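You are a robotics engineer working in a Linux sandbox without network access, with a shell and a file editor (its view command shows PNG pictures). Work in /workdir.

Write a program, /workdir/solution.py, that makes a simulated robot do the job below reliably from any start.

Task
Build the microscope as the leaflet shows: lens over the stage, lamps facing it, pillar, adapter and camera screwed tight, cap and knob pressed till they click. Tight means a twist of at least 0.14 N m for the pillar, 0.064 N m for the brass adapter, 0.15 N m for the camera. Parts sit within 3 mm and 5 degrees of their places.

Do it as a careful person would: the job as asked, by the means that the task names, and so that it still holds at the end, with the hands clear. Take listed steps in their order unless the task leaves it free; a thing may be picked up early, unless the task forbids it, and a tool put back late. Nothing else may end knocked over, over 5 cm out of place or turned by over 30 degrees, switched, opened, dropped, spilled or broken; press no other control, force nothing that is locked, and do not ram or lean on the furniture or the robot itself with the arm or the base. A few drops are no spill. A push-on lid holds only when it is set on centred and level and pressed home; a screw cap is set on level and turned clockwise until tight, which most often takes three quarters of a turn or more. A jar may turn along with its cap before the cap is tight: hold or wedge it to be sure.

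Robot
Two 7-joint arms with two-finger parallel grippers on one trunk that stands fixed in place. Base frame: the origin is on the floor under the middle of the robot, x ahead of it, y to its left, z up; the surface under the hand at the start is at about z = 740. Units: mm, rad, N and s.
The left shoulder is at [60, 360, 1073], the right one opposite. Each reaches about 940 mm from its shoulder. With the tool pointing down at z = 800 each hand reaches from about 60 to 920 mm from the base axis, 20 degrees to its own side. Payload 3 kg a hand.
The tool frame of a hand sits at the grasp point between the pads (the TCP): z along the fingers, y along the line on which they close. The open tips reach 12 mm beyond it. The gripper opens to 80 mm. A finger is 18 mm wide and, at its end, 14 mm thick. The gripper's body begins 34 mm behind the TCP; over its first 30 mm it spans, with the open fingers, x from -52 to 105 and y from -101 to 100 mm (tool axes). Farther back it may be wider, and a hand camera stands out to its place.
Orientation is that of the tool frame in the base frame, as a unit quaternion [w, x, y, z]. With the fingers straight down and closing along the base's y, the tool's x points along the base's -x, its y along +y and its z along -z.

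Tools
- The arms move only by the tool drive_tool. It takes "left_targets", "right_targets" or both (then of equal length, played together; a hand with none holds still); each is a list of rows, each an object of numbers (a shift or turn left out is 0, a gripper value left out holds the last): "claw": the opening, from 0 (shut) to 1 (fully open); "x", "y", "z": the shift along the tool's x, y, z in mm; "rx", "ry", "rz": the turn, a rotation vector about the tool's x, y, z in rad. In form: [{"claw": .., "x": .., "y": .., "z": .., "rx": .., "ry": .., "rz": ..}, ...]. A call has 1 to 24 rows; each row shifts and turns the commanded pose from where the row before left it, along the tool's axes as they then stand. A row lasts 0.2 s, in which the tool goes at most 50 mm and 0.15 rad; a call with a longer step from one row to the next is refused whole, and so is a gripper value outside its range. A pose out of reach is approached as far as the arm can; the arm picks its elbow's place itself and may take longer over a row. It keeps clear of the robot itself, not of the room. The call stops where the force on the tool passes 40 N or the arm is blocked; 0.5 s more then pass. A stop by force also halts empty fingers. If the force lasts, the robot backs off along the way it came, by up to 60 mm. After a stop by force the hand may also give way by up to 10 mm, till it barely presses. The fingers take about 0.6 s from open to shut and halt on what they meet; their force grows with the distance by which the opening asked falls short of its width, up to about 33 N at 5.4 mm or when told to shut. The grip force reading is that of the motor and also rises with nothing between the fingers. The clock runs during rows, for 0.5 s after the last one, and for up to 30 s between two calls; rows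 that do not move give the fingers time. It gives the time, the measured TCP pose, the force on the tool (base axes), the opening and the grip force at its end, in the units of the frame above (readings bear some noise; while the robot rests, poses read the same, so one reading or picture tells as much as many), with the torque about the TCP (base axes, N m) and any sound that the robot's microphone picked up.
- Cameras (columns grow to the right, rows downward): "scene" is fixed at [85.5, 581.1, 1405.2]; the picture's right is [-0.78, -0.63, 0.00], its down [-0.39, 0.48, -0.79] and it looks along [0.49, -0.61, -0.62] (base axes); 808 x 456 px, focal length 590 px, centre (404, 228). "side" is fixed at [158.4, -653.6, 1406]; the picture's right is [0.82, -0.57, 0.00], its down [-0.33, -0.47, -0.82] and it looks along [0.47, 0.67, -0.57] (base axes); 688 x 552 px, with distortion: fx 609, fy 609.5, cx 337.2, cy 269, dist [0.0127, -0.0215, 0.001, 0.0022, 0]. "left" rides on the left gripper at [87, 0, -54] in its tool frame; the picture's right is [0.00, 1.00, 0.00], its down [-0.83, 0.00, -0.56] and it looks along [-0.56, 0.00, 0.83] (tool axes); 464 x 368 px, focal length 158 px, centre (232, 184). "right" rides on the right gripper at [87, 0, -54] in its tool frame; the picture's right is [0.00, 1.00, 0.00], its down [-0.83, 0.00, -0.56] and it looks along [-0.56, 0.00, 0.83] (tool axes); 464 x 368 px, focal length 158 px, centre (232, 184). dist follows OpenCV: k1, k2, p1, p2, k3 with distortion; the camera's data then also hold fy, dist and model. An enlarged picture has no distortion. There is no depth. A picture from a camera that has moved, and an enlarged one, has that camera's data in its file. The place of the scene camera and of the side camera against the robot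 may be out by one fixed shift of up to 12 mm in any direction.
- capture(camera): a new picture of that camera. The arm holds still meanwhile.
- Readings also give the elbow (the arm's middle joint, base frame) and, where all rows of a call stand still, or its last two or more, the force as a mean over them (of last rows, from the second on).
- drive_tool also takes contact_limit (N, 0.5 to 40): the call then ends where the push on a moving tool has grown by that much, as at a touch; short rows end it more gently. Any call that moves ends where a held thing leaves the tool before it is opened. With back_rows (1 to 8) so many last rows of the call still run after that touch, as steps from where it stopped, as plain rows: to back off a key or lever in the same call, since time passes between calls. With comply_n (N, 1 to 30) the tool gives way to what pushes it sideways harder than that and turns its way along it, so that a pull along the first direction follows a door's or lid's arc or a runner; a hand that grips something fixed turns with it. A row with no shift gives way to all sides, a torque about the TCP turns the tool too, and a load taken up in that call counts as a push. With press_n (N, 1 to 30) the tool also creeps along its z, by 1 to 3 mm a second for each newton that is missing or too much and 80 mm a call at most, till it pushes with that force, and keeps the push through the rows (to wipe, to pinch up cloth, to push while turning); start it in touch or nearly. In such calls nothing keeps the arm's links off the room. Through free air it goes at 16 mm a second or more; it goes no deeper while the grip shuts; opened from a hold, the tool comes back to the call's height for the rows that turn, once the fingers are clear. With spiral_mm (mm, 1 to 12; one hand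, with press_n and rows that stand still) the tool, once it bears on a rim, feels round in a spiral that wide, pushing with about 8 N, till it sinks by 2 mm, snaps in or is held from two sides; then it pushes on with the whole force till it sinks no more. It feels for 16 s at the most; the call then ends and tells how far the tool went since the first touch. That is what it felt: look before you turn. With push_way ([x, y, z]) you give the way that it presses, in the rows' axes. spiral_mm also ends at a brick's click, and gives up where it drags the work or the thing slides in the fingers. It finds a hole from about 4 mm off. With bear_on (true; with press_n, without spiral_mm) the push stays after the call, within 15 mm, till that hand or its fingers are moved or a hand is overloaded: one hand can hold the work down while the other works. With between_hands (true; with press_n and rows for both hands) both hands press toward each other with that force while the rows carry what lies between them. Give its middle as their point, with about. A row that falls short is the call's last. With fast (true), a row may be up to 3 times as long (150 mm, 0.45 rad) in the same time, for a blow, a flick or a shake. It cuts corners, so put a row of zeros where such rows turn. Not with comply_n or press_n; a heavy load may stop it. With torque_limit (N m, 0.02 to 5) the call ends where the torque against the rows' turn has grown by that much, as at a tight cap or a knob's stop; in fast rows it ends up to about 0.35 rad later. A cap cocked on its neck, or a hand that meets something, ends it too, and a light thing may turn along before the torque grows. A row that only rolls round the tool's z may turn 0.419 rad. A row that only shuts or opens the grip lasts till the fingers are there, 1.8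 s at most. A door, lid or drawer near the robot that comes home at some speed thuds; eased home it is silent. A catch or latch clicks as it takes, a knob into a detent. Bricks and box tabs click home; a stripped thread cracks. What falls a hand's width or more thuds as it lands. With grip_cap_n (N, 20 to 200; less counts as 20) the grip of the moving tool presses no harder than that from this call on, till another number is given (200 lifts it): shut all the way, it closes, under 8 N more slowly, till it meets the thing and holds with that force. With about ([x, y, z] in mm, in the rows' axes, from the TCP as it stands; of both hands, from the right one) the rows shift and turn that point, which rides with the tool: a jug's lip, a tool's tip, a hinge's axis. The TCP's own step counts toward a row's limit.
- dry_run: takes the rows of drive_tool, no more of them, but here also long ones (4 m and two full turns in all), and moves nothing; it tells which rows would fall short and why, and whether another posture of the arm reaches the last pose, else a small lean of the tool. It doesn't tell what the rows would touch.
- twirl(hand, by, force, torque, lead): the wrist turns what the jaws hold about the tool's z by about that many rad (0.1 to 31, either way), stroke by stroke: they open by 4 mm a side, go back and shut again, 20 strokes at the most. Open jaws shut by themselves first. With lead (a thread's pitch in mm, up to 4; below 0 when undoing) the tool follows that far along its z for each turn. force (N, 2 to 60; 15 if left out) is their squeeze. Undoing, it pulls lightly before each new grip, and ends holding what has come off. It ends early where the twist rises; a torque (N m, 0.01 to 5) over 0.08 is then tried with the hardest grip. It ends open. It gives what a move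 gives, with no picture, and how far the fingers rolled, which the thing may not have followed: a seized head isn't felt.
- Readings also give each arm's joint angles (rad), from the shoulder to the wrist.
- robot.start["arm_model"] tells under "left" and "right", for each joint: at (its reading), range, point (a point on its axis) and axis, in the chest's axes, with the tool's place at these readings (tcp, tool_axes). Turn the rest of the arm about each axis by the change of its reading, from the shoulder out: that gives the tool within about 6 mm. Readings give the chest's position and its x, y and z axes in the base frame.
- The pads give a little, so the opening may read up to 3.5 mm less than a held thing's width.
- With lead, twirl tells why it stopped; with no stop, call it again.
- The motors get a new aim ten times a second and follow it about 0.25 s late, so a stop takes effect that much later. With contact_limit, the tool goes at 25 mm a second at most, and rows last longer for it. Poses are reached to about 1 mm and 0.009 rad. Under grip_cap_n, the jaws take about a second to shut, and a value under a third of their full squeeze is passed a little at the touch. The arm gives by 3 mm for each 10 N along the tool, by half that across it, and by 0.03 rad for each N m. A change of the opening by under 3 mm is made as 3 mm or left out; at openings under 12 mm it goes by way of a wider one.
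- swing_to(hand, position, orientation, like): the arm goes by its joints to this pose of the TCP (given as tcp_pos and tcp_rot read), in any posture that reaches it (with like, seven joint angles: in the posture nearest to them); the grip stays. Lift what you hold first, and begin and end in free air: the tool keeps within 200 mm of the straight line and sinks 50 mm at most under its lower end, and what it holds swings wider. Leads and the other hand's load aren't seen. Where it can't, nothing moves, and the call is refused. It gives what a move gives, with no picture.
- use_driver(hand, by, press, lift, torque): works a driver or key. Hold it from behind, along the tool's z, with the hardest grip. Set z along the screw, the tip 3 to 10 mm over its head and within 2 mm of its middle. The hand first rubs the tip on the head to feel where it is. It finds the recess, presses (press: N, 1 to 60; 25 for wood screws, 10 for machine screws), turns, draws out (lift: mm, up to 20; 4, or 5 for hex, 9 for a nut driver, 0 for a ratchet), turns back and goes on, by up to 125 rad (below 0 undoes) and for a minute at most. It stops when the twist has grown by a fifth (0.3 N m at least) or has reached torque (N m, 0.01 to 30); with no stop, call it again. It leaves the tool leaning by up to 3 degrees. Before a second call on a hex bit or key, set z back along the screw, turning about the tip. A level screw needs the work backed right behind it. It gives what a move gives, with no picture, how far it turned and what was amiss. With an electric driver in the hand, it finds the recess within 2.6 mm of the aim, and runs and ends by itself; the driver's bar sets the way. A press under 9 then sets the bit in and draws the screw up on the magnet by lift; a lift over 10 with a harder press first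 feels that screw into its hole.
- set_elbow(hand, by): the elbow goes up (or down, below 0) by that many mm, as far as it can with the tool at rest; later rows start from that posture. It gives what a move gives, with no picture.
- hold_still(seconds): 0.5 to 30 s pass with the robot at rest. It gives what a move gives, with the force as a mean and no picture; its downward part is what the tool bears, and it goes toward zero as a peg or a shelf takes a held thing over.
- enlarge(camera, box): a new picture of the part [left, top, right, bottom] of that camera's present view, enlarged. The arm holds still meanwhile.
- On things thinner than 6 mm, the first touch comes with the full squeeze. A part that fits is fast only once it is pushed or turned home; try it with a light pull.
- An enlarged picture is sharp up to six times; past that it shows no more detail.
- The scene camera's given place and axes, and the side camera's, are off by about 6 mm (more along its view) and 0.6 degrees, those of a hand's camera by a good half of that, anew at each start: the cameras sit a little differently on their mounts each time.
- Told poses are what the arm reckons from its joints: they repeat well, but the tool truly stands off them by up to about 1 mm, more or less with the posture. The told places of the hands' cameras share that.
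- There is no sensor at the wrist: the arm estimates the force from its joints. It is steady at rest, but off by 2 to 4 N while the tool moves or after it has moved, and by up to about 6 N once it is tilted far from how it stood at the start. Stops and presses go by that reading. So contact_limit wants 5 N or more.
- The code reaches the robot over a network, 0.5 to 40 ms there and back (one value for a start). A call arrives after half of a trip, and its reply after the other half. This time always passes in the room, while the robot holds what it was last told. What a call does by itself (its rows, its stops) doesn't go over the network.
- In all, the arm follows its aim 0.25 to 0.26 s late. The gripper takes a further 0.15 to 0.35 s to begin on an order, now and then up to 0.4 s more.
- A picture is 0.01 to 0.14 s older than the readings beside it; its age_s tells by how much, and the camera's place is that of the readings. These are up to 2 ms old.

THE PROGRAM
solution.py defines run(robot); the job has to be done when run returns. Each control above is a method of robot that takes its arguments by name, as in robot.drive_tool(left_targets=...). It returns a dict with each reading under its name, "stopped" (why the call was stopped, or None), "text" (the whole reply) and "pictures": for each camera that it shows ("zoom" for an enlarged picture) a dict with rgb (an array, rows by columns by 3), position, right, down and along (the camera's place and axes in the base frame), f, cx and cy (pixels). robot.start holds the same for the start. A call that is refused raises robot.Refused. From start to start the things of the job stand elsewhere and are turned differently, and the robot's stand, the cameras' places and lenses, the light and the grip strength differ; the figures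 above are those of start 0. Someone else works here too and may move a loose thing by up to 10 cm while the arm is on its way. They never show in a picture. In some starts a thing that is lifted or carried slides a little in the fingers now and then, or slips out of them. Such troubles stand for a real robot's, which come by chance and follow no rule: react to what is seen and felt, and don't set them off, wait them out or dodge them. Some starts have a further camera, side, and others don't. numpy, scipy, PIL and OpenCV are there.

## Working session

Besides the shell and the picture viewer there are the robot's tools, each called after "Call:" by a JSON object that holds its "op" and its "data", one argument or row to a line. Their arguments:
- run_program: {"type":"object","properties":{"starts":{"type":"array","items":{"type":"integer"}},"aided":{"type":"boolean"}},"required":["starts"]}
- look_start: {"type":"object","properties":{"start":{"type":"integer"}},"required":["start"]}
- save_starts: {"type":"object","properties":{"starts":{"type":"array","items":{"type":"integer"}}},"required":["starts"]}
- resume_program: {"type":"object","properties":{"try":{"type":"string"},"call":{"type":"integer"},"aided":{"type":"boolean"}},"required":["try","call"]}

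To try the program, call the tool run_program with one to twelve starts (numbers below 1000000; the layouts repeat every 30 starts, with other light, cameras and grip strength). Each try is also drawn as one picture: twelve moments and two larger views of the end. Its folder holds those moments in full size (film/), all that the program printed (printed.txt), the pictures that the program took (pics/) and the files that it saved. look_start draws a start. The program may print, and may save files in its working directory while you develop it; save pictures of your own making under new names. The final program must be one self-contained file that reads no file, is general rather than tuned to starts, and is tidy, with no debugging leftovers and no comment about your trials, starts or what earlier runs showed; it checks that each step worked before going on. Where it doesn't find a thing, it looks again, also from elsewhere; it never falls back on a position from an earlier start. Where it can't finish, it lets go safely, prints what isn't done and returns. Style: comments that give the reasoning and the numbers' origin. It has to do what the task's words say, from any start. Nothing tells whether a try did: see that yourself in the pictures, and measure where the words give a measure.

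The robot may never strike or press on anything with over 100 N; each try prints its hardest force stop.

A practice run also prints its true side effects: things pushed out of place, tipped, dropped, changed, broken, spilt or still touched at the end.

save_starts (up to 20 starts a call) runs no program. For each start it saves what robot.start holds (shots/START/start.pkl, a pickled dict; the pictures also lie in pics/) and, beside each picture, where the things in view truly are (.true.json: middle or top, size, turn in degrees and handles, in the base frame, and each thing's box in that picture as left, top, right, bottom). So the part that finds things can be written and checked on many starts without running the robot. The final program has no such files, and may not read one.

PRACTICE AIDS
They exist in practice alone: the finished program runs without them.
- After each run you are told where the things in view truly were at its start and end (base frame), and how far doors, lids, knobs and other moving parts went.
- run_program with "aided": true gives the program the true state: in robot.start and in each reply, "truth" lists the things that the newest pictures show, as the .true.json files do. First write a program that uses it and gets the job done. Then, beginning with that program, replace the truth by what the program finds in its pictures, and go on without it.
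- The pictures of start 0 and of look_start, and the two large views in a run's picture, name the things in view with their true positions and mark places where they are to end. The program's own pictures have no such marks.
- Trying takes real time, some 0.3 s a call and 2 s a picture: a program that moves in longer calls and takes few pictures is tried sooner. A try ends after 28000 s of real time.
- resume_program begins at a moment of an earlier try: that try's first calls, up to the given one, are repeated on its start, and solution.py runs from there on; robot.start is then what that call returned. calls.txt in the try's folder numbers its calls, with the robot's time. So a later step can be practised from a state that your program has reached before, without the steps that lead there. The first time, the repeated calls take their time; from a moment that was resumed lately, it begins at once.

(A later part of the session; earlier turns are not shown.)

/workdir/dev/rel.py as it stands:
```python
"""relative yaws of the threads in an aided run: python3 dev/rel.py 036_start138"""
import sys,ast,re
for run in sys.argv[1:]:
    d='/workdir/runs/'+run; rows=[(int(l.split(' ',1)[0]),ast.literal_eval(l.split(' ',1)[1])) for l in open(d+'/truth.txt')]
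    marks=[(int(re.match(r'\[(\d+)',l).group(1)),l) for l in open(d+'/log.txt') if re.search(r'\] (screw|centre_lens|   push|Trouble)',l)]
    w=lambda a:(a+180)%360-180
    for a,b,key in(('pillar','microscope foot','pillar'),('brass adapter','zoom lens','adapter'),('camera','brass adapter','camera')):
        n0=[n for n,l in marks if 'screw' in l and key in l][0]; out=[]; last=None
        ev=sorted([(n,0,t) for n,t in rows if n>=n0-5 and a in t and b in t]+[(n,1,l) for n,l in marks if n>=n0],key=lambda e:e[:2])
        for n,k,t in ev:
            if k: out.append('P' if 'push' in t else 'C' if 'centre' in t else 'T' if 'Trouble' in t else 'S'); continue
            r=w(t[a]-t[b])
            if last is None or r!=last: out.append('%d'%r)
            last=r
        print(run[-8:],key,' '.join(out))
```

```bash
cd /workdir; for d in runs/03[3-6]_* runs/044_*; do [ -f $d/log.txt ] && echo $(basename $d) $(grep -E "lower . focus" $d/log.txt | sed -E 's/.* ([0-9.]+)\] t([0-9]+).*-> ([01]).*/\1:\3/' | head -8 | tr '\n' ' '); done; cat dev/cl.py; python3 dev/cl.py 044_start167 1168 1222 | cut -c1-190
```

```text
033_start102 853.8:1
033_start104 [745 t1087] lower l focus arm [619.8 -15.7 854. ] t1 0.00 -> 1.00
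033_start106 854.3:1
033_start112
033_start114
033_start116 853.3:1
033_start90
033_start91
033_start93
033_start97 854.1:1
033_start98
033_start99 854.1:1
034_start91 855.5:1
035_start112 854.8:1
035_start114 855.2:1
035_start122
035_start126 853.9:1
035_start130 [639 t929] lower l focus arm [620.9 -65.5 854. ] t1 0.00 -> 1.00
035_start133 855.5:1
035_start135 853.6:1
035_start138
035_start90 854.8:1
035_start93 934.9:0 926.9:0 929.7:0 853.9:1
035_start97 949.7:0 [685 t972] lower l focus arm [672.3 -16.4 952. ] t1 0.00 -> 0.00 951.7:0 952.7:0 855.5:1
035_start98 951.9:0 [734 t1087] lower l focus arm [572.4 133. 923. ] t1 0.00 -> 0.00 853.9:1
036_start122 854.3:1
036_start133 855.7:1
036_start135 853.9:1
036_start138 853.4:1
044_start155 855.5:1
044_start161 950.3:0 915.6:0 961.7:0 961.3:0 [756 t1084] lower l focus arm [680.3 -21.3 961. ] t0 0.00 -> 0.00 [768 t1099] lower l focus arm [680.8 -22.4 961. ] t1 0.00 -> 0.00 961.1:0 960.6:0
044_start167 [566 t792] lower l focus arm [623.5 36.4 855. ] t1 0.00 -> 1.00
044_start173 854.5:1
044_start175 853.9:1
044_start181 854.6:1
"""python3 dev/cl.py RUN first last : the calls in brief"""
import sys,glob,re; sys.path.insert(0,'/workdir/dev')
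from rec import *
from scipy.spatial.transform import Rotation as R_
d=glob.glob('/workdir/runs/*'+sys.argv[1])[-1]; n=0; np.set_printoptions(precision=1,suppress=True,linewidth=200)
for name,a,r in calls(d)[1:]:
    if 'refused' in r: continue
    n+=1
    if int(sys.argv[2])<=n<=int(sys.argv[3]) and name not in('enlarge',):
        s=a.get('hand') or ('right' if 'right_targets' in a else 'left'); rows=a.get(s+'_targets',[])
        tot={k:round(sum(x.get(k,0) for x in rows),2) for k in('x','y','z','rz','claw')}; tot={k:v for k,v in tot.items() if abs(v)>.04}
        m=R_.from_quat(np.roll(r[s+'_tcp_rot'],-1)).as_matrix()
        print(n,name[:5],s[0],len(rows),' '.join('%s%g'%kv for kv in tot.items()),*['%s=%s'%(k[:5],v) for k,v in a.items() if k in('contact_limit','torque_limit','press_n')],'|',np.array(r[s+'_tcp_pos']),'yaw%.0f'%np.degrees(np.arctan2(m[1,1],m[0,1])),'ax',np.degrees(m[:2,2]),'F',np.array(r.get(s+'_mean force',r[s+'_wrist_force'])).round(),'T%.2f'%r[s+'_wrist_torque'][2],'w%.1f'%r[s+'_width'],(r['stopped'] or '')[11:14],(r['stopped'] or '').split(':')[-1][:32])
1168 hold_ l 0  | [ 399.7  499.7 1150.1] yaw90 ax [0. 0.] F [-3. -0.  1.] T0.12 w64.3  
1170 drive r 12 rz-1.57 | [582.1  37.3 933.1] yaw136 ax [ 2. -0.] F [ 0.  0. -0.] T-0.03 w79.7  
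1171 drive r 1  | [582.7  37.2 932.9] yaw136 ax [ 2. -0.] F [ 1.  0. -1.] T-0.01 w79.7  
1172 drive r 5 claw2.27 | [582.2  37.6 932.8] yaw136 ax [ 2. -0.] F [-0.  0. -1.] T0.01 w43.9  
1173 drive r 1 z2 | [581.8  37.7 932.7] yaw136 ax [ 2.2 -0.1] F [-2.  0.  2.] T-0.04 w43.9  
1174 drive r 12 z0.17 rz1.58 torqu=0.3 | [581.5  37.5 931.5] yaw119 ax [1.9 0. ] F [ 0. -0.  1.] T0.03 w43.7 row  the force on the tool passed it
1175 drive r 2 x-1.02 y0.36 z1.07 | [581.8  39.1 931.5] yaw119 ax [ 1.7 -0.2] F [-1. -2.  0.] T0.04 w43.7  
1176 drive r 1 z2 | [581.8  39.1 931.3] yaw119 ax [ 1.8 -0.1] F [-1. -2.  3.] T0.04 w43.7  
1177 drive r 10 z0.14 rz1.29 torqu=0.3 | [582.5  38.8 930.2] yaw45 ax [ 2.1 -0.4] F [3. 1. 3.] T0.05 w43.7  
1178 drive r 2 z-1.88 | [582.6  38.5 930.4] yaw45 ax [ 1.9 -0.3] F [2. 1. 0.] T0.05 w43.7  
1179 drive r 3  | [582.7  38.6 930.4] yaw45 ax [ 1.9 -0.3] F [2. 1. 0.] T0.02 w43.7  
1180 drive r 4 z4.8 | [582.5  39.4 930.3] yaw45 ax [ 2.  -0.5] F [-0. -1.  6.] T-0.05 w43.7  
1181 drive r 4 x-0.52 y-1.09 z2.25 | [582.3  39.4 930.2] yaw45 ax [ 2.1 -0.4] F [-1. -0.  9.] T-0.04 w43.7  
1182 drive r 4 x-0.41 y-0.88 z0.97 | [582.3  39.  930.2] yaw45 ax [ 2.1 -0.3] F [-1.  1. 11.] T0.02 w43.7  
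1183 drive r 3 claw1.64 | [582.3  39.1 930.4] yaw45 ax [ 2.1 -0.4] F [ 0. -0. -0.] T0.01 w46.8  
1184 hold_ l 0  | [ 399.7  499.7 1150.1] yaw90 ax [0. 0.] F [-4. -2.  1.] T0.11 w64.3  
1185 drive r 1 claw1 | [582.3  39.1 930.4] yaw45 ax [ 2.1 -0.4] F [ 0. -0. -0.] T0.01 w79.7  
1186 drive r 1 x0.93 y1.97 z-8.02 | [582.4  38.8 931.5] yaw45 ax [2.  0.2] F [ 0.  0. -1.] T-0.04 w79.7  
1187 hold_ l 0  | [ 399.7  499.7 1150.1] yaw90 ax [0. 0.] F [-4. -2.  1.] T0.11 w64.3  
1189 drive r 12 rz-1.58 | [582.   38.7 931.7] yaw136 ax [ 2.2 -0.1] F [-0. -0. -1.] T0.00 w79.7  
1190 drive r 1 z-0.26 | [581.9  38.4 931.7] yaw136 ax [ 2.3 -0. ] F [-1. -1.  0.] T0.03 w79.7  
1191 drive r 5 claw2.27 | [581.5  39.  931.6] yaw136 ax [ 2.2 -0.1] F [-1. -0.  0.] T0.02 w43.9  
1192 drive r 3  | [581.5  39.  931.6] yaw136 ax [ 2.2 -0.1] F [-1. -0.  0.] T0.03 w43.9  
1193 drive r 4 z4.8 | [581.6  39.4 931.4] yaw136 ax [ 2.3 -0. ] F [-4. -2.  6.] T-0.01 w43.9  
1194 drive r 4 x0.93 y0.06 z4.8 | [581.6  40.2 930.9] yaw136 ax [ 2.5 -0.1] F [-6. -1. 15.] T-0.08 w43.9  
1195 drive r 4 x1.62 y-0.06 z4.8 | [581.4  39.9 930.6] yaw136 ax [2.8 0.4] F [-2.  1. 23.] T-0.02 w43.7  
1196 drive r 4 x0.21 y-0.27 z1.67 | [581.6  40.2 930.4] yaw136 ax [2.8 0.4] F [-5.  1. 25.] T-0.08 w43.7  
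1197 drive r 4 x1 z0.91 | [581.5  40.  930.7] yaw136 ax [2.9 0.6] F [-3.  1. 26.] T-0.05 w43.7  
1198 drive r 5 z0.07 rz0.7 torqu=0.18 | [581.9  40.  929.8] yaw135 ax [2.7 0.5] F [-1. -1.  1.] T0.03 w43.7 row  the force on the tool passed it
1199 drive r 2 x0.92 y-1.47 | [582.3  38.4 930. ] yaw135 ax [2.2 0.3] F [-0.  2.  3.] T0.10 w43.7  
1200 drive r 3  | [582.2  38.1 929.9] yaw135 ax [2.3 0.2] F [-0.  2.  3.] T0.11 w43.7  
1201 drive r 4 z4.8 | [582.1  38.6 929.8] yaw135 ax [2.4 0.1] F [-2.  0.  9.] T0.03 w43.7  
1202 drive r 4 x0.92 y-0.3 z4.8 | [581.8  38.7 929.6] yaw134 ax [2.6 0.2] F [-2.  1. 17.] T0.00 w43.7  
1203 drive r 4 x0.67 y-0.59 z4.8 | [581.8  38.6 929.5] yaw135 ax [2.6 0.2] F [-3.  1. 25.] T-0.02 w43.7  
1204 drive r 4 x0.69 y-0.3 z2.05 | [581.8  38.4 928.7] yaw135 ax [2.7 0.4] F [-5.  1. 27.] T0.09 w43.7  
1205 drive r 4 x0.76 z1.3 | [581.7  38.8 926.3] yaw135 ax [2.7 0.4] F [-6.  1. 27.] T0.21 w43.9  
1206 drive r 4 x1.11 y-0.15 z1.17 | [581.7  38.  926.4] yaw135 ax [2.8 0.5] F [-4.  2. 28.] T0.27 w43.9  
1207 drive r 5 z0.07 rz0.7 torqu=0.18 | [581.2  34.9 920.3] yaw100 ax [ 2.5 -0.1] F [-2. -1.  2.] T-0.04 w43.9 row  the force on the tool passed it
1208 drive r 2 x-1.97 y3.1 | [582.9  38.1 921.2] yaw100 ax [ 1.8 -0.1] F [-3. -2.  2.] T-0.16 w43.9  
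1209 drive r 3  | [582.9  38.4 921.1] yaw100 ax [1.8 0. ] F [-3. -1.  2.] T-0.16 w43.9  
1210 drive r 4 z4.8 | [582.9  39.  920.7] yaw100 ax [2.1 0.1] F [-5. -1. 10.] T-0.19 w43.9  
1211 drive r 4 x0.58 y-0.29 z4.8 | [582.4  39.2 920.4] yaw100 ax [2.5 0.1] F [-6. -1. 19.] T-0.21 w43.9  
1212 drive r 4 x0.5 y-0.56 z4.19 | [582.2  39.4 919.1] yaw100 ax [2.6 0.1] F [-9. -2. 24.] T-0.16 w43.9  
1213 drive r 4 x0.83 y-0.84 z2.17 | [581.7  39.3 918.7] yaw100 ax [2.7 0.4] F [-8. -1. 25.] T-0.08 w43.9  
1214 drive r 4 x0.33 y-0.6 z1.65 | [582.1  39.2 917.5] yaw100 ax [2.7 0.2] F [-6. -0. 26.] T-0.01 w43.9  
1215 drive r 4 y-0.39 z1.39 | [582.5  38.2 914.3] yaw100 ax [2.6 0.1] F [-6. -0. 25.] T0.01 w43.9 row  the force on the tool passed it
1216 drive r 2 x-0.31 | [582.7  38.3 914.5] yaw100 ax [ 2.3 -0. ] F [ 2. -0.  0.] T0.01 w43.9  
1217 drive r 3  | [582.7  38.3 914.5] yaw100 ax [ 2.3 -0. ] F [ 2. -0.  0.] T0.00 w43.9  
1218 drive r 4 z4.8 | [582.7  38.9 914. ] yaw100 ax [ 2.4 -0.1] F [-1. -1.  8.] T-0.04 w43.9  
1219 drive r 4 x0.75 y-0.64 z4.8 | [582.8  39.4 913.8] yaw100 ax [ 2.5 -0.1] F [-4. -2. 17.] T-0.11 w43.9  
1220 drive r 4 x1.53 y-1.03 z4.07 | [582.6  39.1 913.7] yaw100 ax [ 2.8 -0.1] F [-1. -1. 23.] T-0.03 w43.9  
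1221 drive r 4 x0.45 y-0.75 z1.78 | [582.6  38.6 913.7] yaw100 ax [2.7 0.2] F [-2. -0. 26.] T0.02 w43.9  
1222 drive r 5 z0.07 rz0.7 torqu=0.18 | [582.3  38.8 912.3] yaw93 ax [ 2.5 -0. ] F [0. 0. 2.] T0.03 w43.9 row  the torque grew by the amount a
```

```bash
cd /workdir; python3 dev/rel.py 044_start155 044_start167 044_start173 044_start175 044_start181 | sed -E 's/( P)+//g; s/ C//g; s/ T//g' | awk '{printf "%s %s", $1,$2; for(i=3;i<=7;i++) printf " %s",$i; print " ...",$(NF-2),$(NF-1),$NF}'; python3 dev/cl.py 044_start161 656 680 | cut -c1-190; grep -B12 -A3 -m1 "no way to put the lamp" runs/044_start175/log.txt | cut -c1-160
```

```text
start155 pillar 63 S 68 S 67 ... 66 S 67
start155 adapter -114 S 154 63 -27 ... -114 -115 -114
start155 camera -155 S 105 16 -71 ... -141 -149 -167
start167 pillar 80 S S 81 S ... 80 81 82
start167 adapter 145 S 49 -43 -137 ... 144 145 144
start167 camera -62 S -159 112 23 ... -42 -55 -63
start173 pillar 72 S 80 S 79 ... S 79 S
start173 adapter 53 S -40 -111 160 ... 53 62 53
start173 camera -149 S 113 24 -65 ... -134 -143 -153
start175 pillar 65 S 73 S 72 ... S 72 S
start175 adapter 85 S -7 -98 172 ... 86 85 86
start175 camera 37 S -48 -137 134 ... 63 60 44
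start181 pillar 81 S 86 S 87 ... 87 S 86
start181 adapter 49 S -41 -135 137 ... 49 S 50
start181 camera -143 S 122 33 -56 ... -47 -124 -148
657 drive l 1 x-0.27 y-0.53 z15.22 | [618.1 -15.6 976.2] yaw155 ax [-1.5 -0.3] F [-1.  2. -2.] T-0.10 w9.1  
658 hold_ l 0  | [617.7 -15.4 975.8] yaw155 ax [-1.2 -0.5] F [-2.  2. -2.] T-0.08 w9.1  
662 drive l 1 x-0.42 y-0.53 z0.06 | [618.5 -15.8 976.1] yaw154 ax [-1.3 -0.4] F [-2.  1. -3.] T-0.12 w9.1  
663 drive l 24 x-1.45 y-1.5 z93.35 conta=8.0 | [618.1 -15.4 947.9] yaw155 ax [-0.2 -0.5] F [-3.  1.  0.] T-0.21 w9.1 row  the force on the tool changed b
664 drive l 2 x0.7 y0.61 z-43.99 | [618.6 -15.  992.4] yaw155 ax [-1.  -0.8] F [-1.  1. -3.] T-0.22 w9.1  
665 swing l 0  | [616.9 -15.5 991. ] yaw155 ax [ 0.1 -0.1] F [-1. -1. -2.] T-0.13 w9.1  
666 hold_ l 0  | [616.9 -15.4 991.2] yaw155 ax [ 0.1 -0.1] F [-1. -1. -2.] T-0.13 w8.9  
669 drive l 1 x-0.12 y-0.3 z15.22 | [617.8 -16.4 975.9] yaw154 ax [-2.  -1.4] F [ 1.  0. -1.] T-0.01 w8.9  
670 hold_ l 0  | [617.7 -16.  975.6] yaw154 ax [-2.1 -1.3] F [ 1.  0. -2.] T-0.02 w9.1  
674 drive l 1 x0.31 y-0.32 z-0.6 | [617.6 -15.9 976.3] yaw154 ax [-2.1 -1.3] F [ 0.  0. -2.] T-0.05 w9.1  
675 drive l 24 x-3.35 y-2.17 z93.29 conta=8.0 | [617.1 -16.6 914.9] yaw155 ax [-2.  -1.3] F [-3.  1. -3.] T0.00 w9.1 row  the force on the tool changed b
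676 drive l 4 x2.9 y1.69 z-79.93 | [614.7 -17.4 997.5] yaw155 ax [-2.7 -1. ] F [-12.   6.  -0.] T0.15 w10.8  
677 swing l 0  | [613.2 -17.7 995.2] yaw156 ax [-0.7 -0.2] F [-13.   1.   2.] T0.16 w10.8  
678 hold_ l 0  | [613.4 -17.3 995.1] yaw156 ax [-0.8 -0.2] F [-13.   2.   2.] T0.23 w10.3  
[214 t308] lay_aside r
[214 t308] put_down r
[218 t316]    ! r [ 666.  -248.3  761.6] F [-1. -2.  0.] w60.3 stopped in row 6 (right hand): the force on the tool changed by as muc 
[229 t328] locate lamp [ 665.7 -247.9  765.4] t90 -> 
[229 t328] take lamp [ 665.7 -247.9  765.4] t90 r tilt90 z23 lean1 yaw-240 o14 c0.0
[233 t334]    ~ glance lamp [ 0.  -0.1 -0.1] [0. 0. 0.] 0.86
[240 t342]    ~ check_hold lamp [-0.2 -0.   0.3] [-0.1 -0.1  0.2] 0.76
[240 t342] hand_over r tilt90 z23 lean45 yaw90 o14 c1.0 l tilt0 z55 lean45 yaw90 o14 c0.1
[245 t346]    ~ check_hold lamp [-0.1 -1.3 -1.6] [-5.3 -0.4 -0. ] 0.77
[245 t346] Trouble: the lamp has slid in the fingers.
[245 t346] lay_aside r
[245 t346] put_down r
[245 t346] Trouble: there is no way to put the lamp in its place.
[245 t346] lay_aside r
[245 t346] put_down r
[245 t346] Trouble: there is no way to put the lamp in its place.
```

```bash
cd /workdir && wc -l src/*.py
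```

```text
    78 src/a_geom.py
   281 src/b_solids.py
   100 src/c_parts.py
   281 src/d_vision.py
   100 src/e_arm.py
   314 src/f_hand.py
    80 src/g_look.py
   185 src/h_bench.py
   107 src/i_scout.py
   111 src/j_grips.py
   270 src/k_handle.py
    76 src/l_steps.py
   128 src/m_fetch.py
   188 src/n_insert.py
   182 src/o_run.py
  2481 total
```

```bash
cd /workdir && cat src/a_geom.py src/b_solids.py src/c_parts.py
```

```text
import contextlib
import functools
import heapq
import itertools
import math
import re

import cv2
import numpy as np
from scipy.spatial.transform import Rotation

# ----------------------------------------------------------------------------
# Geometry. Poses are 4 x 4 matrices; lengths are mm, angles rad unless named.
# ----------------------------------------------------------------------------

X, Y, Z = np.eye(3)
DEG = math.pi / 180


def unit(v):
    v = np.asarray(v, float)
    return v / np.maximum(np.linalg.norm(v, axis=-1, keepdims=True), 1e-12)


def turn(vector):
    """Rotation matrix of a rotation vector."""
    return cv2.Rodrigues(np.asarray(vector, float))[0]


def turn_vector(matrix):
    return Rotation.from_matrix(matrix).as_rotvec()


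def pose(position=(0, 0, 0), rotation=None):
    out = np.eye(4)
    out[:3, 3] = position
    if rotation is not None:
        out[:3, :3] = rotation
    return out


def inverse(t):
    return pose(-t[:3, :3].T @ t[:3, 3], t[:3, :3].T)


def apply(t, points):
    return np.asarray(points, float) @ t[:3, :3].T + t[:3, 3]


def shifted(t, shift):
    """The pose moved by a vector given in the base's axes."""
    return pose(t[:3, 3] + shift, t[:3, :3])


def angle_between(a, b):
    return math.acos(float(np.clip(unit(a) @ unit(b), -1, 1)))


def shortest_turn(a, b):
    """The least rotation that takes direction a to direction b."""
    axis = np.cross(a, b)
    if np.linalg.norm(axis) < 1e-9:
        axis = np.cross(a, X if abs(unit(a)[0]) < 0.9 else Y)
    return turn(unit(axis) * angle_between(a, b))


def wrap(angle, period=2 * math.pi):
    return (angle + period / 2) % period - period / 2


def heading(v):
    return math.atan2(v[1], v[0])


def pose_gap(a, b):
    """Distance and angle between two poses."""
    return (float(np.linalg.norm(a[:3, 3] - b[:3, 3])),
            float(np.linalg.norm(turn_vector(a[:3, :3].T @ b[:3, :3]))))
# ----------------------------------------------------------------------------
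# Solids. One description of each part serves the picture search (coloured
# surface points), the fine fit (edges) and the clearance checks (distance).
# ----------------------------------------------------------------------------

SKIN = 0.25  # solids are shrunk by this for sight lines, so that they don't hide their own edges
HOUSING = 20.0  # sight lines end this far from the camera, outside its own housing


def slab(origin, ray, low, high):
    """Stretch of each ray (0 at the origin, 1 at its end) between two parallel planes."""
    ray = np.where(np.abs(ray) < 1e-9, 1e-9, ray)
    a, b = (low - origin) / ray, (high - origin) / ray
    return np.minimum(a, b), np.maximum(a, b)


def greatest(v):
    """Of the three coordinates; many times faster than max along so short an axis."""
    return np.maximum(np.maximum(v[..., 0], v[..., 1]), v[..., 2])


def circle(count):
    a = (np.arange(count) + 0.5) * 2 * math.pi / count
    return np.stack([np.cos(a), np.sin(a), 0 * a], 1)


def spread(low, high, step):
    count = max(1, round((high - low) / step))
    return low + (np.arange(count) + 0.5) * (high - low) / count


def ticks(low, high, step):
    return np.linspace(low, high, math.ceil((high - low) / step) + 1)


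def edge_rows(point, tangent, normal_a, normal_b, fillet):
    """Edge samples as rows: point, tangent, the two faces' normals, fillet radius.

    Of a rounded edge the fillet's centre line is kept, from which the outline
    follows for any direction of view.
    """
    point, tangent, normal_a, normal_b = np.broadcast_arrays(point, tangent, normal_a, normal_b)
    return np.column_stack([point - fillet * (normal_a + normal_b), tangent, normal_a, normal_b,
                            np.full(len(point), float(fillet))])


class Cylinder:
    """A cylinder along its frame's z; with a bore, a tube."""

    def __init__(self, diameter, z0, z1, colour, bore=0.0, fillet=0.0, frame=None, top=None):
        self.r, self.z0, self.z1, self.bore = diameter / 2, z0, z1, bore / 2
        self.colour, self.top, self.fillet = colour, top or colour, fillet
        self.frame = np.eye(4) if frame is None else frame
        self.back = inverse(self.frame)

    def edges(self, eye, step):
        rows = []
        for radius, side, fillet in ((self.r, 1, self.fillet), (self.bore, -1, 0.0)):
            if radius:
                out = circle(max(16, round(2 * math.pi * round(radius) / step)))
                for z, face in ((self.z0, -Z), (self.z1, Z)):
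                    rows.append(edge_rows(out * radius + z * Z, np.cross(Z, out), side * out, face, fillet))
        reach = math.hypot(eye[0], eye[1])
        if reach > self.r * 1.05:
            z = spread(0, 1, step / max(1, round(self.z1 - self.z0)))
            z = self.z0 + self.fillet + z * (self.z1 - self.z0 - 2 * self.fillet)
            for side in (1, -1):
                a = heading(eye) + side * math.acos(self.r / reach)
                out = np.array([math.cos(a), math.sin(a), 0])
                lean = 0.01 * unit([eye[0], eye[1], 0])
                rows.append(edge_rows(out * self.r + z[:, None] * Z, Z, out + lean, out - lean, 0.0))
        return np.vstack(rows)

    def entry(self, origin, ray):
        """Where along each ray (0 to 1) it enters the solid; infinite where it doesn't."""
        t0, t1 = slab(origin[:, 2], ray[:, 2], self.z0 + SKIN, self.z1 - SKIN)
        o, d = origin[:, :2], ray[:, :2]
        a = np.maximum((d * d).sum(1), 1e-9)
        b = (o * d).sum(1) / a
        radius = self.r - SKIN - 0.3 * self.fillet
        root = b * b - ((o * o).sum(1) - radius ** 2) / a
        half = np.sqrt(np.maximum(root, 0))
        t0 = np.maximum(np.maximum(t0, -b - half), 0)
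        t1 = np.minimum(np.minimum(t1, -b + half), 1)
        hit = (root > 0) & (t1 > t0)
        if self.bore:
            widest = np.maximum(np.linalg.norm(o + t0[:, None] * d, axis=1),
                                np.linalg.norm(o + t1[:, None] * d, axis=1))
            hit &= widest > self.bore + SKIN
        return np.where(hit, t0, np.inf)

    def distance(self, p):
        radial = np.hypot(p[..., 0], p[..., 1])
        a = np.maximum(radial - self.r, self.bore - radial) if self.bore else radial - self.r
        b = np.maximum(self.z0 - p[..., 2], p[..., 2] - self.z1)
        return np.hypot(np.maximum(a, 0), np.maximum(b, 0)) + np.minimum(np.maximum(a, b), 0)

    def surface(self, step):
        """Patches as (points, normals, area of each, colour)."""
        out = circle(max(8, round(2 * math.pi * self.r / step)))
        z = spread(self.z0, self.z1, step)
        side = (out[None] * self.r + z[:, None, None] * Z).reshape(-1, 3)
        patches = [(side, np.tile(out, (len(z), 1)),
                    2 * math.pi * self.r * (self.z1 - self.z0) / len(side), self.colour)]
        ring = np.vstack([circle(max(4, round(2 * math.pi * r / step))) * r
                          for r in spread(self.bore, self.r, step)])
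        area = math.pi * (self.r ** 2 - self.bore ** 2) / len(ring)
        for z, face, colour in ((self.z0, -Z, self.colour), (self.z1, Z, self.top)):
            patches.append((ring + z * Z, np.tile(face, (len(ring), 1)), area, colour))
        return patches

    def shell(self, step):
        """Points on the surface, the rims among them."""
        out = circle(max(8, round(2 * math.pi * self.r / step)))
        return (out[None] * self.r + ticks(self.z0, self.z1, step)[:, None, None] * Z).reshape(-1, 3)


class Box:
    """A box given by its spans; with a hole, a square tube along z."""

    def __init__(self, xs, ys, zs, colour, fillet=0.0, hole=0.0, corner=0.0, frame=None):
        spans = np.array([xs, ys, zs], float)
        self.half = (spans[:, 1] - spans[:, 0]) / 2
        self.colour, self.fillet, self.hole, self.corner = colour, fillet, hole / 2, corner
        self.frame = (np.eye(4) if frame is None else frame) @ pose(spans.mean(1))
        self.back = inverse(self.frame)

    def edges(self, eye, step):
        rows, axes = [], np.eye(3)
        for k in range(3):
            if k == 2 and self.corner:
                continue
            i, j = (k + 1) % 3, (k + 2) % 3
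            length = self.half[k] - max(self.fillet, self.corner)
            along = spread(-1, 1, step / max(1, round(length)))[:, None] * length * axes[k]
            for a in (axes[i], -axes[i]):
                for b in (axes[j], -axes[j]):
                    rows.append(edge_rows(along + (a + b) * self.half, axes[k], a, b, self.fillet))
        if self.hole:
            for out in (X, Y, -X, -Y):
                along = spread(-0.8, 0.8, 0.4)[:, None] * self.hole * np.cross(Z, out)
                rows.append(edge_rows(along + out * self.hole + self.half[2] * Z, np.cross(Z, out), -out, Z, 0.0))
        return np.vstack(rows)

    def entry(self, origin, ray):
        half = self.half - SKIN - 0.3 * self.fillet
        t0, t1 = slab(origin.T, ray.T, -half[:, None], half[:, None])
        t0, t1 = functools.reduce(np.maximum, t0, 0.0), functools.reduce(np.minimum, t1, 1.0)
        return np.where(t1 > t0, t0, np.inf)

    def distance(self, p):
        d = np.abs(p) - self.half
        outside = np.maximum(d, 0)
        return np.sqrt(np.einsum("...i,...i", outside, outside)) + np.minimum(greatest(d), 0)

    def surface(self, step):
        patches, axes = [], np.eye(3)
        for k in range(3):
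            i, j = (k + 1) % 3, (k + 2) % 3
            grid = (spread(-self.half[i], self.half[i], step)[:, None, None] * axes[i]
                    + spread(-self.half[j], self.half[j], step)[None, :, None] * axes[j]).reshape(-1, 3)
            area = 4 * self.half[i] * self.half[j] / len(grid)
            for face in (axes[k], -axes[k]):
                patches.append((grid + face * self.half, np.tile(face, (len(grid), 1)), area, self.colour))
        return patches

    def shell(self, step):
        """Points on the surface, the edges and corners among them."""
        grid = np.stack(np.meshgrid(*[ticks(-h, h, step) for h in self.half]), -1).reshape(-1, 3)
        return grid[self.distance(grid) > -1e-6]


class Model:
    """A rigid body made of solids. Marks are circles (centre, diameter) on its top or, at z = 0, its underside."""

    def __init__(self, solids, marks=(), round_=False, alike=()):
        self.solids, self.marks, self.round = solids, marks, round_
        self.alike = [np.eye(3), *alike]  # turns about its middle after which it looks the same
        size = max(float(np.ptp(s.shell(100.0), axis=0).max()) for s in solids)
        self.shell = np.vstack([apply(s.frame, s.shell(max(6.0, size / 25))) for s in solids])
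        self.low, self.high = self.shell.min(0), self.shell.max(0)
        self.middle = (self.low + self.high) / 2
        self.radius = float(np.linalg.norm(self.shell - self.middle, axis=1).max())

    def distance(self, points):
        return np.min([s.distance(apply(s.back, points)) for s in self.solids], axis=0)

    def hides(self, points, eye):
        return np.isfinite(self.entries(points, eye - points - HOUSING * unit(eye - points))).any(0)

    def entries(self, origins, rays):
        return np.array([s.entry(apply(s.back, origins), rays @ s.frame[:3, :3]) for s in self.solids])

    def twist(self, a, b):
        """The angle between two attitudes, as far as it shows."""
        if self.round:
            return min(angle_between(a[:, 2], b @ same[:, 2]) for same in self.alike)
        return math.acos(min(1.0, max(np.trace(a.T @ b @ same) - 1 for same in self.alike) / 2 + 1e-9))

    def alike_poses(self, a, b, shift=2.0, angle=0.1):
        return (np.linalg.norm(apply(a, self.middle) - apply(b, self.middle)) < shift
                and self.twist(a[:3, :3], b[:3, :3]) < angle)

    def changed(self, at, change):
        """The pose after three shifts and three turns about the middle, in the base's axes."""
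        middle = apply(at, self.middle)
        return pose(middle + change[:3], turn(change[3:6])) @ shifted(at, -middle)

    def samples(self):
        """Some 200 patches of the outer surface: points, normals, areas and colours."""
        step = math.sqrt(sum(len(p) * a for s in self.solids for p, _, a, _ in s.surface(self.radius)) / 220)
        patches = [(apply(s.frame, p), n @ s.frame[:3, :3].T, np.full(len(p), a), np.full(len(p), c))
                   for s in self.solids for p, n, a, c in s.surface(step)]
        columns = [np.concatenate(column) for column in zip(*patches)]
        outer = self.distance(columns[0] + 0.3 * columns[1]) > 0.1
        return [column[outer] for column in columns]

    def edges(self, eye, step):
        """Edge samples for an eye: points, tangents, which of them show, and which are outline."""
        rows = []
        for s in self.solids:
            e = s.edges(apply(s.back, eye), step)
            e[:, :12] = (e[:, :12].reshape(-1, 3) @ s.frame[:3, :3].T).reshape(-1, 12)
            e[:, :3] += s.frame[:3, 3]
            rows.append(e)
        for centre, diameter in self.marks:
            out = circle(max(12, round(math.pi * round(diameter) / step)))
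            face = Z if centre[2] else -Z
            rows.append(edge_rows(out * diameter / 2 + centre, np.cross(Z, out), face, face, 0.0))
        e = np.vstack(rows)
        point, tangent, a, b, fillet = e[:, :3], e[:, 3:6], e[:, 6:9], e[:, 9:12], e[:, 12]
        sight = unit(eye - point)
        faces_a, faces_b = (a * sight).sum(1) > 0, (b * sight).sum(1) > 0
        outline = faces_a != faces_b
        across = unit(np.cross(tangent, sight))
        across *= np.sign((across * (a + b)).sum(1))[:, None]
        point = point + fillet[:, None] * np.where(outline[:, None], across, unit(a + b))
        # Inside the outline a rounded edge is only a soft shade and can't be measured.
        shows = (outline | (faces_a & (fillet < 0.7))) & ~self.hides(point, eye)
        return point, tangent, shows, outline


class Thing:
    """A model at a pose in the base frame; the pose is None while it is not known."""

    def __init__(self, name, model, at=None, margin=0.0):
        self.name, self.model, self.pose, self.margin = name, model, at, margin
        self.astray = False  # it is known not to be at that pose any more
        self.likely = []     # poses off the ground into which it may have dropped

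    @property
    def middle(self):
        return apply(self.pose, self.model.middle)

    def distance(self, points, horizon):
        """Distance of each point less the thing's margin; exact only up to the horizon."""
        local = apply(inverse(self.pose), points)
        out = greatest(np.maximum(self.model.low - local, local - self.model.high))
        near = out < horizon
        if near.any():
            out[near] = self.model.distance(local[near])
        return out - self.margin


def overlap(a, b):
    """How deep two things reach into each other."""
    return max(-p.distance(apply(q.pose, q.model.shell), 0).min() - p.margin for p, q in ((a, b), (b, a)))


def hidden(points, eye, things):
    """Which points are out of the eye's sight behind any of the things."""
    out = np.zeros(len(points), bool)
    ray = points - eye
    for thing in things:
        share = np.clip(ray @ (thing.middle - eye) / (ray * ray).sum(1), 0, 1)
        near = ~out & (np.linalg.norm(eye + share[:, None] * ray - thing.middle, axis=1) < thing.model.radius + 1)
        if near.any():
            back = inverse(thing.pose)
            out[near] = thing.model.hides(apply(back, points[near]), apply(back, eye))
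    return out
# ----------------------------------------------------------------------------
# The kit, the bench and the hand. Sizes were measured in enlarged pictures from
# the hand cameras. A part's origin is the middle of its underside, z its axis
# as it is built in. The foot's origin is the middle of the stage on its top
# face, with x toward the pillar.
# ----------------------------------------------------------------------------

# LIGHT is white, grey and bare metal alike; MIXED is print and clutter of any colour.
BLACK, LIGHT, RED, GOLD, BLUE, BOARD, MAT, MIXED = range(8)

BOARD_TOP, TABLE_TOP = -16.0, -24.0  # in the foot's frame
PILLAR_X, SOCKET_Y, SHAFT = 90.0, 60.0, (-48.5, 54.0)
PILLAR_PEG = (113.0, 130.0, BOARD_TOP)  # where the board has a peg to stand the pillar on
RING_TOP = 15.5  # of the focus arm's big ring, on which the lens hangs by its collar
ACROSS = turn(X * 90 * DEG)

FOOT = Model(
    [Box((-67, 123), (-75, 75), (-16, 0), LIGHT, fillet=1.0, corner=10),
     Cylinder(37.7, 0, 4, BLACK, fillet=0.5, frame=pose((PILLAR_X, 0, 0))),
     Cylinder(10, 3, 15.6, LIGHT, fillet=0.8, frame=pose((PILLAR_X, 0, 0))),
     Cylinder(5.9, 0, 11, LIGHT, fillet=1.0, frame=pose((*SHAFT, 0)))]
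    + [Box((-11, 11), (y - 11, y + 11), (0, 15), BLACK, fillet=0.4, hole=10.8) for y in (SOCKET_Y, -SOCKET_Y)],
    marks=[((0, 0, 0.01), 59)])
# The work board with the disc's pedestal, its lettering, the sleeve's peg, the knob's pin and two lamp holders.
WORK_BOARD = Model(
    [Box((-137, 163), (-310, 310), (TABLE_TOP, BOARD_TOP), BOARD),
     Cylinder(40, BOARD_TOP, BOARD_TOP + 8, BOARD, frame=pose((-87, 140, 0))),
     Box((-129, -110), (-88, 88), (TABLE_TOP, BOARD_TOP + 0.05), MIXED),
     Cylinder(25, BOARD_TOP, BOARD_TOP + 11, BOARD, frame=pose((113, 215, 0))),
     Cylinder(7, BOARD_TOP, BOARD_TOP + 10, BOARD, frame=pose((-100, 240, 0)))]
    + [Box((-98, -76), (y - 11, y + 11), (BOARD_TOP, BOARD_TOP + 15), BOARD) for y in (-135, -215)])
# The table with the grey underlay and, to the right, the leads, plugs and phones that have nothing to do with the job.
TABLE = Model(
    [Box((-180, 480), (-1100, 428), (-60, TABLE_TOP), MAT),
     Box((-152, 226), (-230, 168), (-60, TABLE_TOP + 0.05), MIXED),
     Box((68, 262), (-1100, -352), (-60, TABLE_TOP + 4), MIXED),
     Box((222, 262), (-1100, -361), (-60, TABLE_TOP + 8), MIXED),
     Box((305, 480), (-1100, -345), (-60, TABLE_TOP + 70), MIXED)])
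# An A3 sheet that leans back; its origin is the middle of its lower edge.
LEAN = pose((0, 0, 4), turn(Y * 29 * DEG))
LEAFLET = Model([Box((0, 1.5), (-210, 210), (0, 297), MIXED, frame=LEAN)])
# What the searches for the foot and the leaflet match: each with the ground around it.
FOOT_ON_BOARD = Model(FOOT.solids + WORK_BOARD.solids[:1])
LEAFLET_ON_MAT = Model([Box((0, 1), (-210, 210), (0, 45), LIGHT, frame=LEAN), Box((-22, 0), (-210, 210), (-1, 0), MAT),
                        Box((-22, 20), (-250, -215), (-1, 0), MAT), Box((-22, 20), (215, 250), (-1, 0), MAT)])

DISC = Model([Cylinder(58, 0, 11, BLACK, fillet=0.8)], [((0, 0, 11), 50), ((0, 0, 11), 28)], round_=True)
KNOB = Model([Cylinder(21.7, 0, 16.8, BLACK, fillet=0.8), Cylinder(16, 16.6, 17, LIGHT)], [((0, 0, 0), 6.5)], round_=True)
PILLAR = Model([Cylinder(25, 0, 170, LIGHT, fillet=1.0), Cylinder(16, 169, 178, LIGHT, fillet=1.0)], round_=True)
SLEEVE = Model([Cylinder(36, 0, 70, BLACK, bore=25.9, fillet=0.5)], round_=True, alike=[turn(X * math.pi)])
CAP = Model([Cylinder(30, 0, 14, RED, fillet=1.6)], [((0, 0, 0), 16.4)], round_=True)
LENS = Model([Cylinder(39.8, 0, 55, BLACK, fillet=0.8), Cylinder(50, 55, 67, LIGHT, fillet=0.6),
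              Cylinder(25, 67, 73, LIGHT), Cylinder(20, 72.7, 73.1, BLACK)], round_=True)
ADAPTER = Model([Cylinder(34, 0, 30, GOLD, fillet=0.8), Cylinder(25, 30, 36, GOLD)],
                [((0, 0, 36), 18), ((0, 0, 0), 25.5)], round_=True)
CAMERA = Model([Box((-22, 22), (-22, 22), (10, 46), BLUE, fillet=2.5), Cylinder(34, 0, 10, BLACK, fillet=0.5)],
               alike=[turn(Z * k * 90 * DEG) for k in (1, 2, 3)])
# The lamp's head looks along its x and down.
LAMP = Model([Box((-8.75, 8.75), (-8.75, 8.75), (13.5, 61), BLACK, fillet=1.5),
              Box((-4.9, 4.9), (-4.9, 4.9), (0, 13.5), LIGHT),
              Cylinder(17, -19, 0, LIGHT, fillet=0.3, frame=pose((19.6, 0, 42.3), turn(Y * 124.6 * DEG)))])
# The focus arm's origin is under its collar; the big ring lies toward -x.
FOCUS_ARM = Model([Cylinder(42, 0, 33.5, LIGHT, bore=26, fillet=0.6),
                   Cylinder(56, 0, RING_TOP, LIGHT, bore=41, fillet=0.6, frame=pose((-PILLAR_X, 0, 0))),
                   Box((-47.5, -15), (-13, 13), (0, 30), LIGHT, fillet=1.5),
                   Box((-67, -40), (-13, 13), (0, 14), LIGHT, fillet=0.5),
                   Cylinder(21.5, -26, 26, BLACK, fillet=0.6, frame=pose((-36, 0, 16), ACROSS))])

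OPTICS = (LENS, ADAPTER, CAMERA)  # screwed together, these stand loose in the focus arm's ring

FULL_OPENING = 80.0
TIP = 12.0  # how far the fingers reach beyond the TCP
EYE = np.array([87.0, 0.0, -54.0])  # the hand camera in the tool frame


@functools.lru_cache(maxsize=None)
def hand_shape(opening):
    """The hand in the tool frame: its model, and points on it, each with the room that it wants around it.

    The pads are known exactly and have to go close to things; the farther back a piece, the rougher its shape.
    """
    def fingers(xs, inner, outer, zs):
        return [Box(xs, sorted((side * (opening / 2 + inner), side * (opening / 2 + outer))), zs, LIGHT)
                for side in (1, -1)]

    stalk = pose((30, 0, -95), turn(Y * 65 * DEG))
    pieces = [(fingers((-9, 9), 0, 14, (-7, TIP)), 4.5, 0.0),
              (fingers((-10, 10), 1, 18, (-22, -7)) + fingers((-10.5, 10.5), 3, 21, (-34, -22)), 8, 0.5),
              ([Box((-18, 18), (-102, 102), (-112, -34), LIGHT), Box((-52, -18), (-16, 16), (-82, -45), LIGHT),
                Box((75, 112), (-12, 12), (-83, -50), BLACK), Cylinder(18, 0, 56, BLACK, frame=stalk)], 13, 3.0),
              ([Cylinder(62, -112, -92, LIGHT), Cylinder(90, -295, -107, LIGHT),
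                Box((-35, 35), (-92, 0), (-158, -112), LIGHT), Box((-12, 12), (0, 105), (-127, -112), LIGHT)], 20, 6.0)]
    shells = [(apply(s.frame, s.shell(step)), room) for solids, step, room in pieces for s in solids]
    return (Model([s for solids, _, _ in pieces for s in solids]), np.vstack([p for p, _ in shells]),
            np.concatenate([np.full(len(p), room) for p, room in shells]))


def tool_axes(yaw, tilt=0.0):
    """Fingers down. At yaw 0 they close along y with the camera on the robot's side; tilt lowers the camera."""
    return turn(Z * yaw) @ np.diag([-1.0, 1.0, -1.0]) @ turn(-Y * tilt)
```

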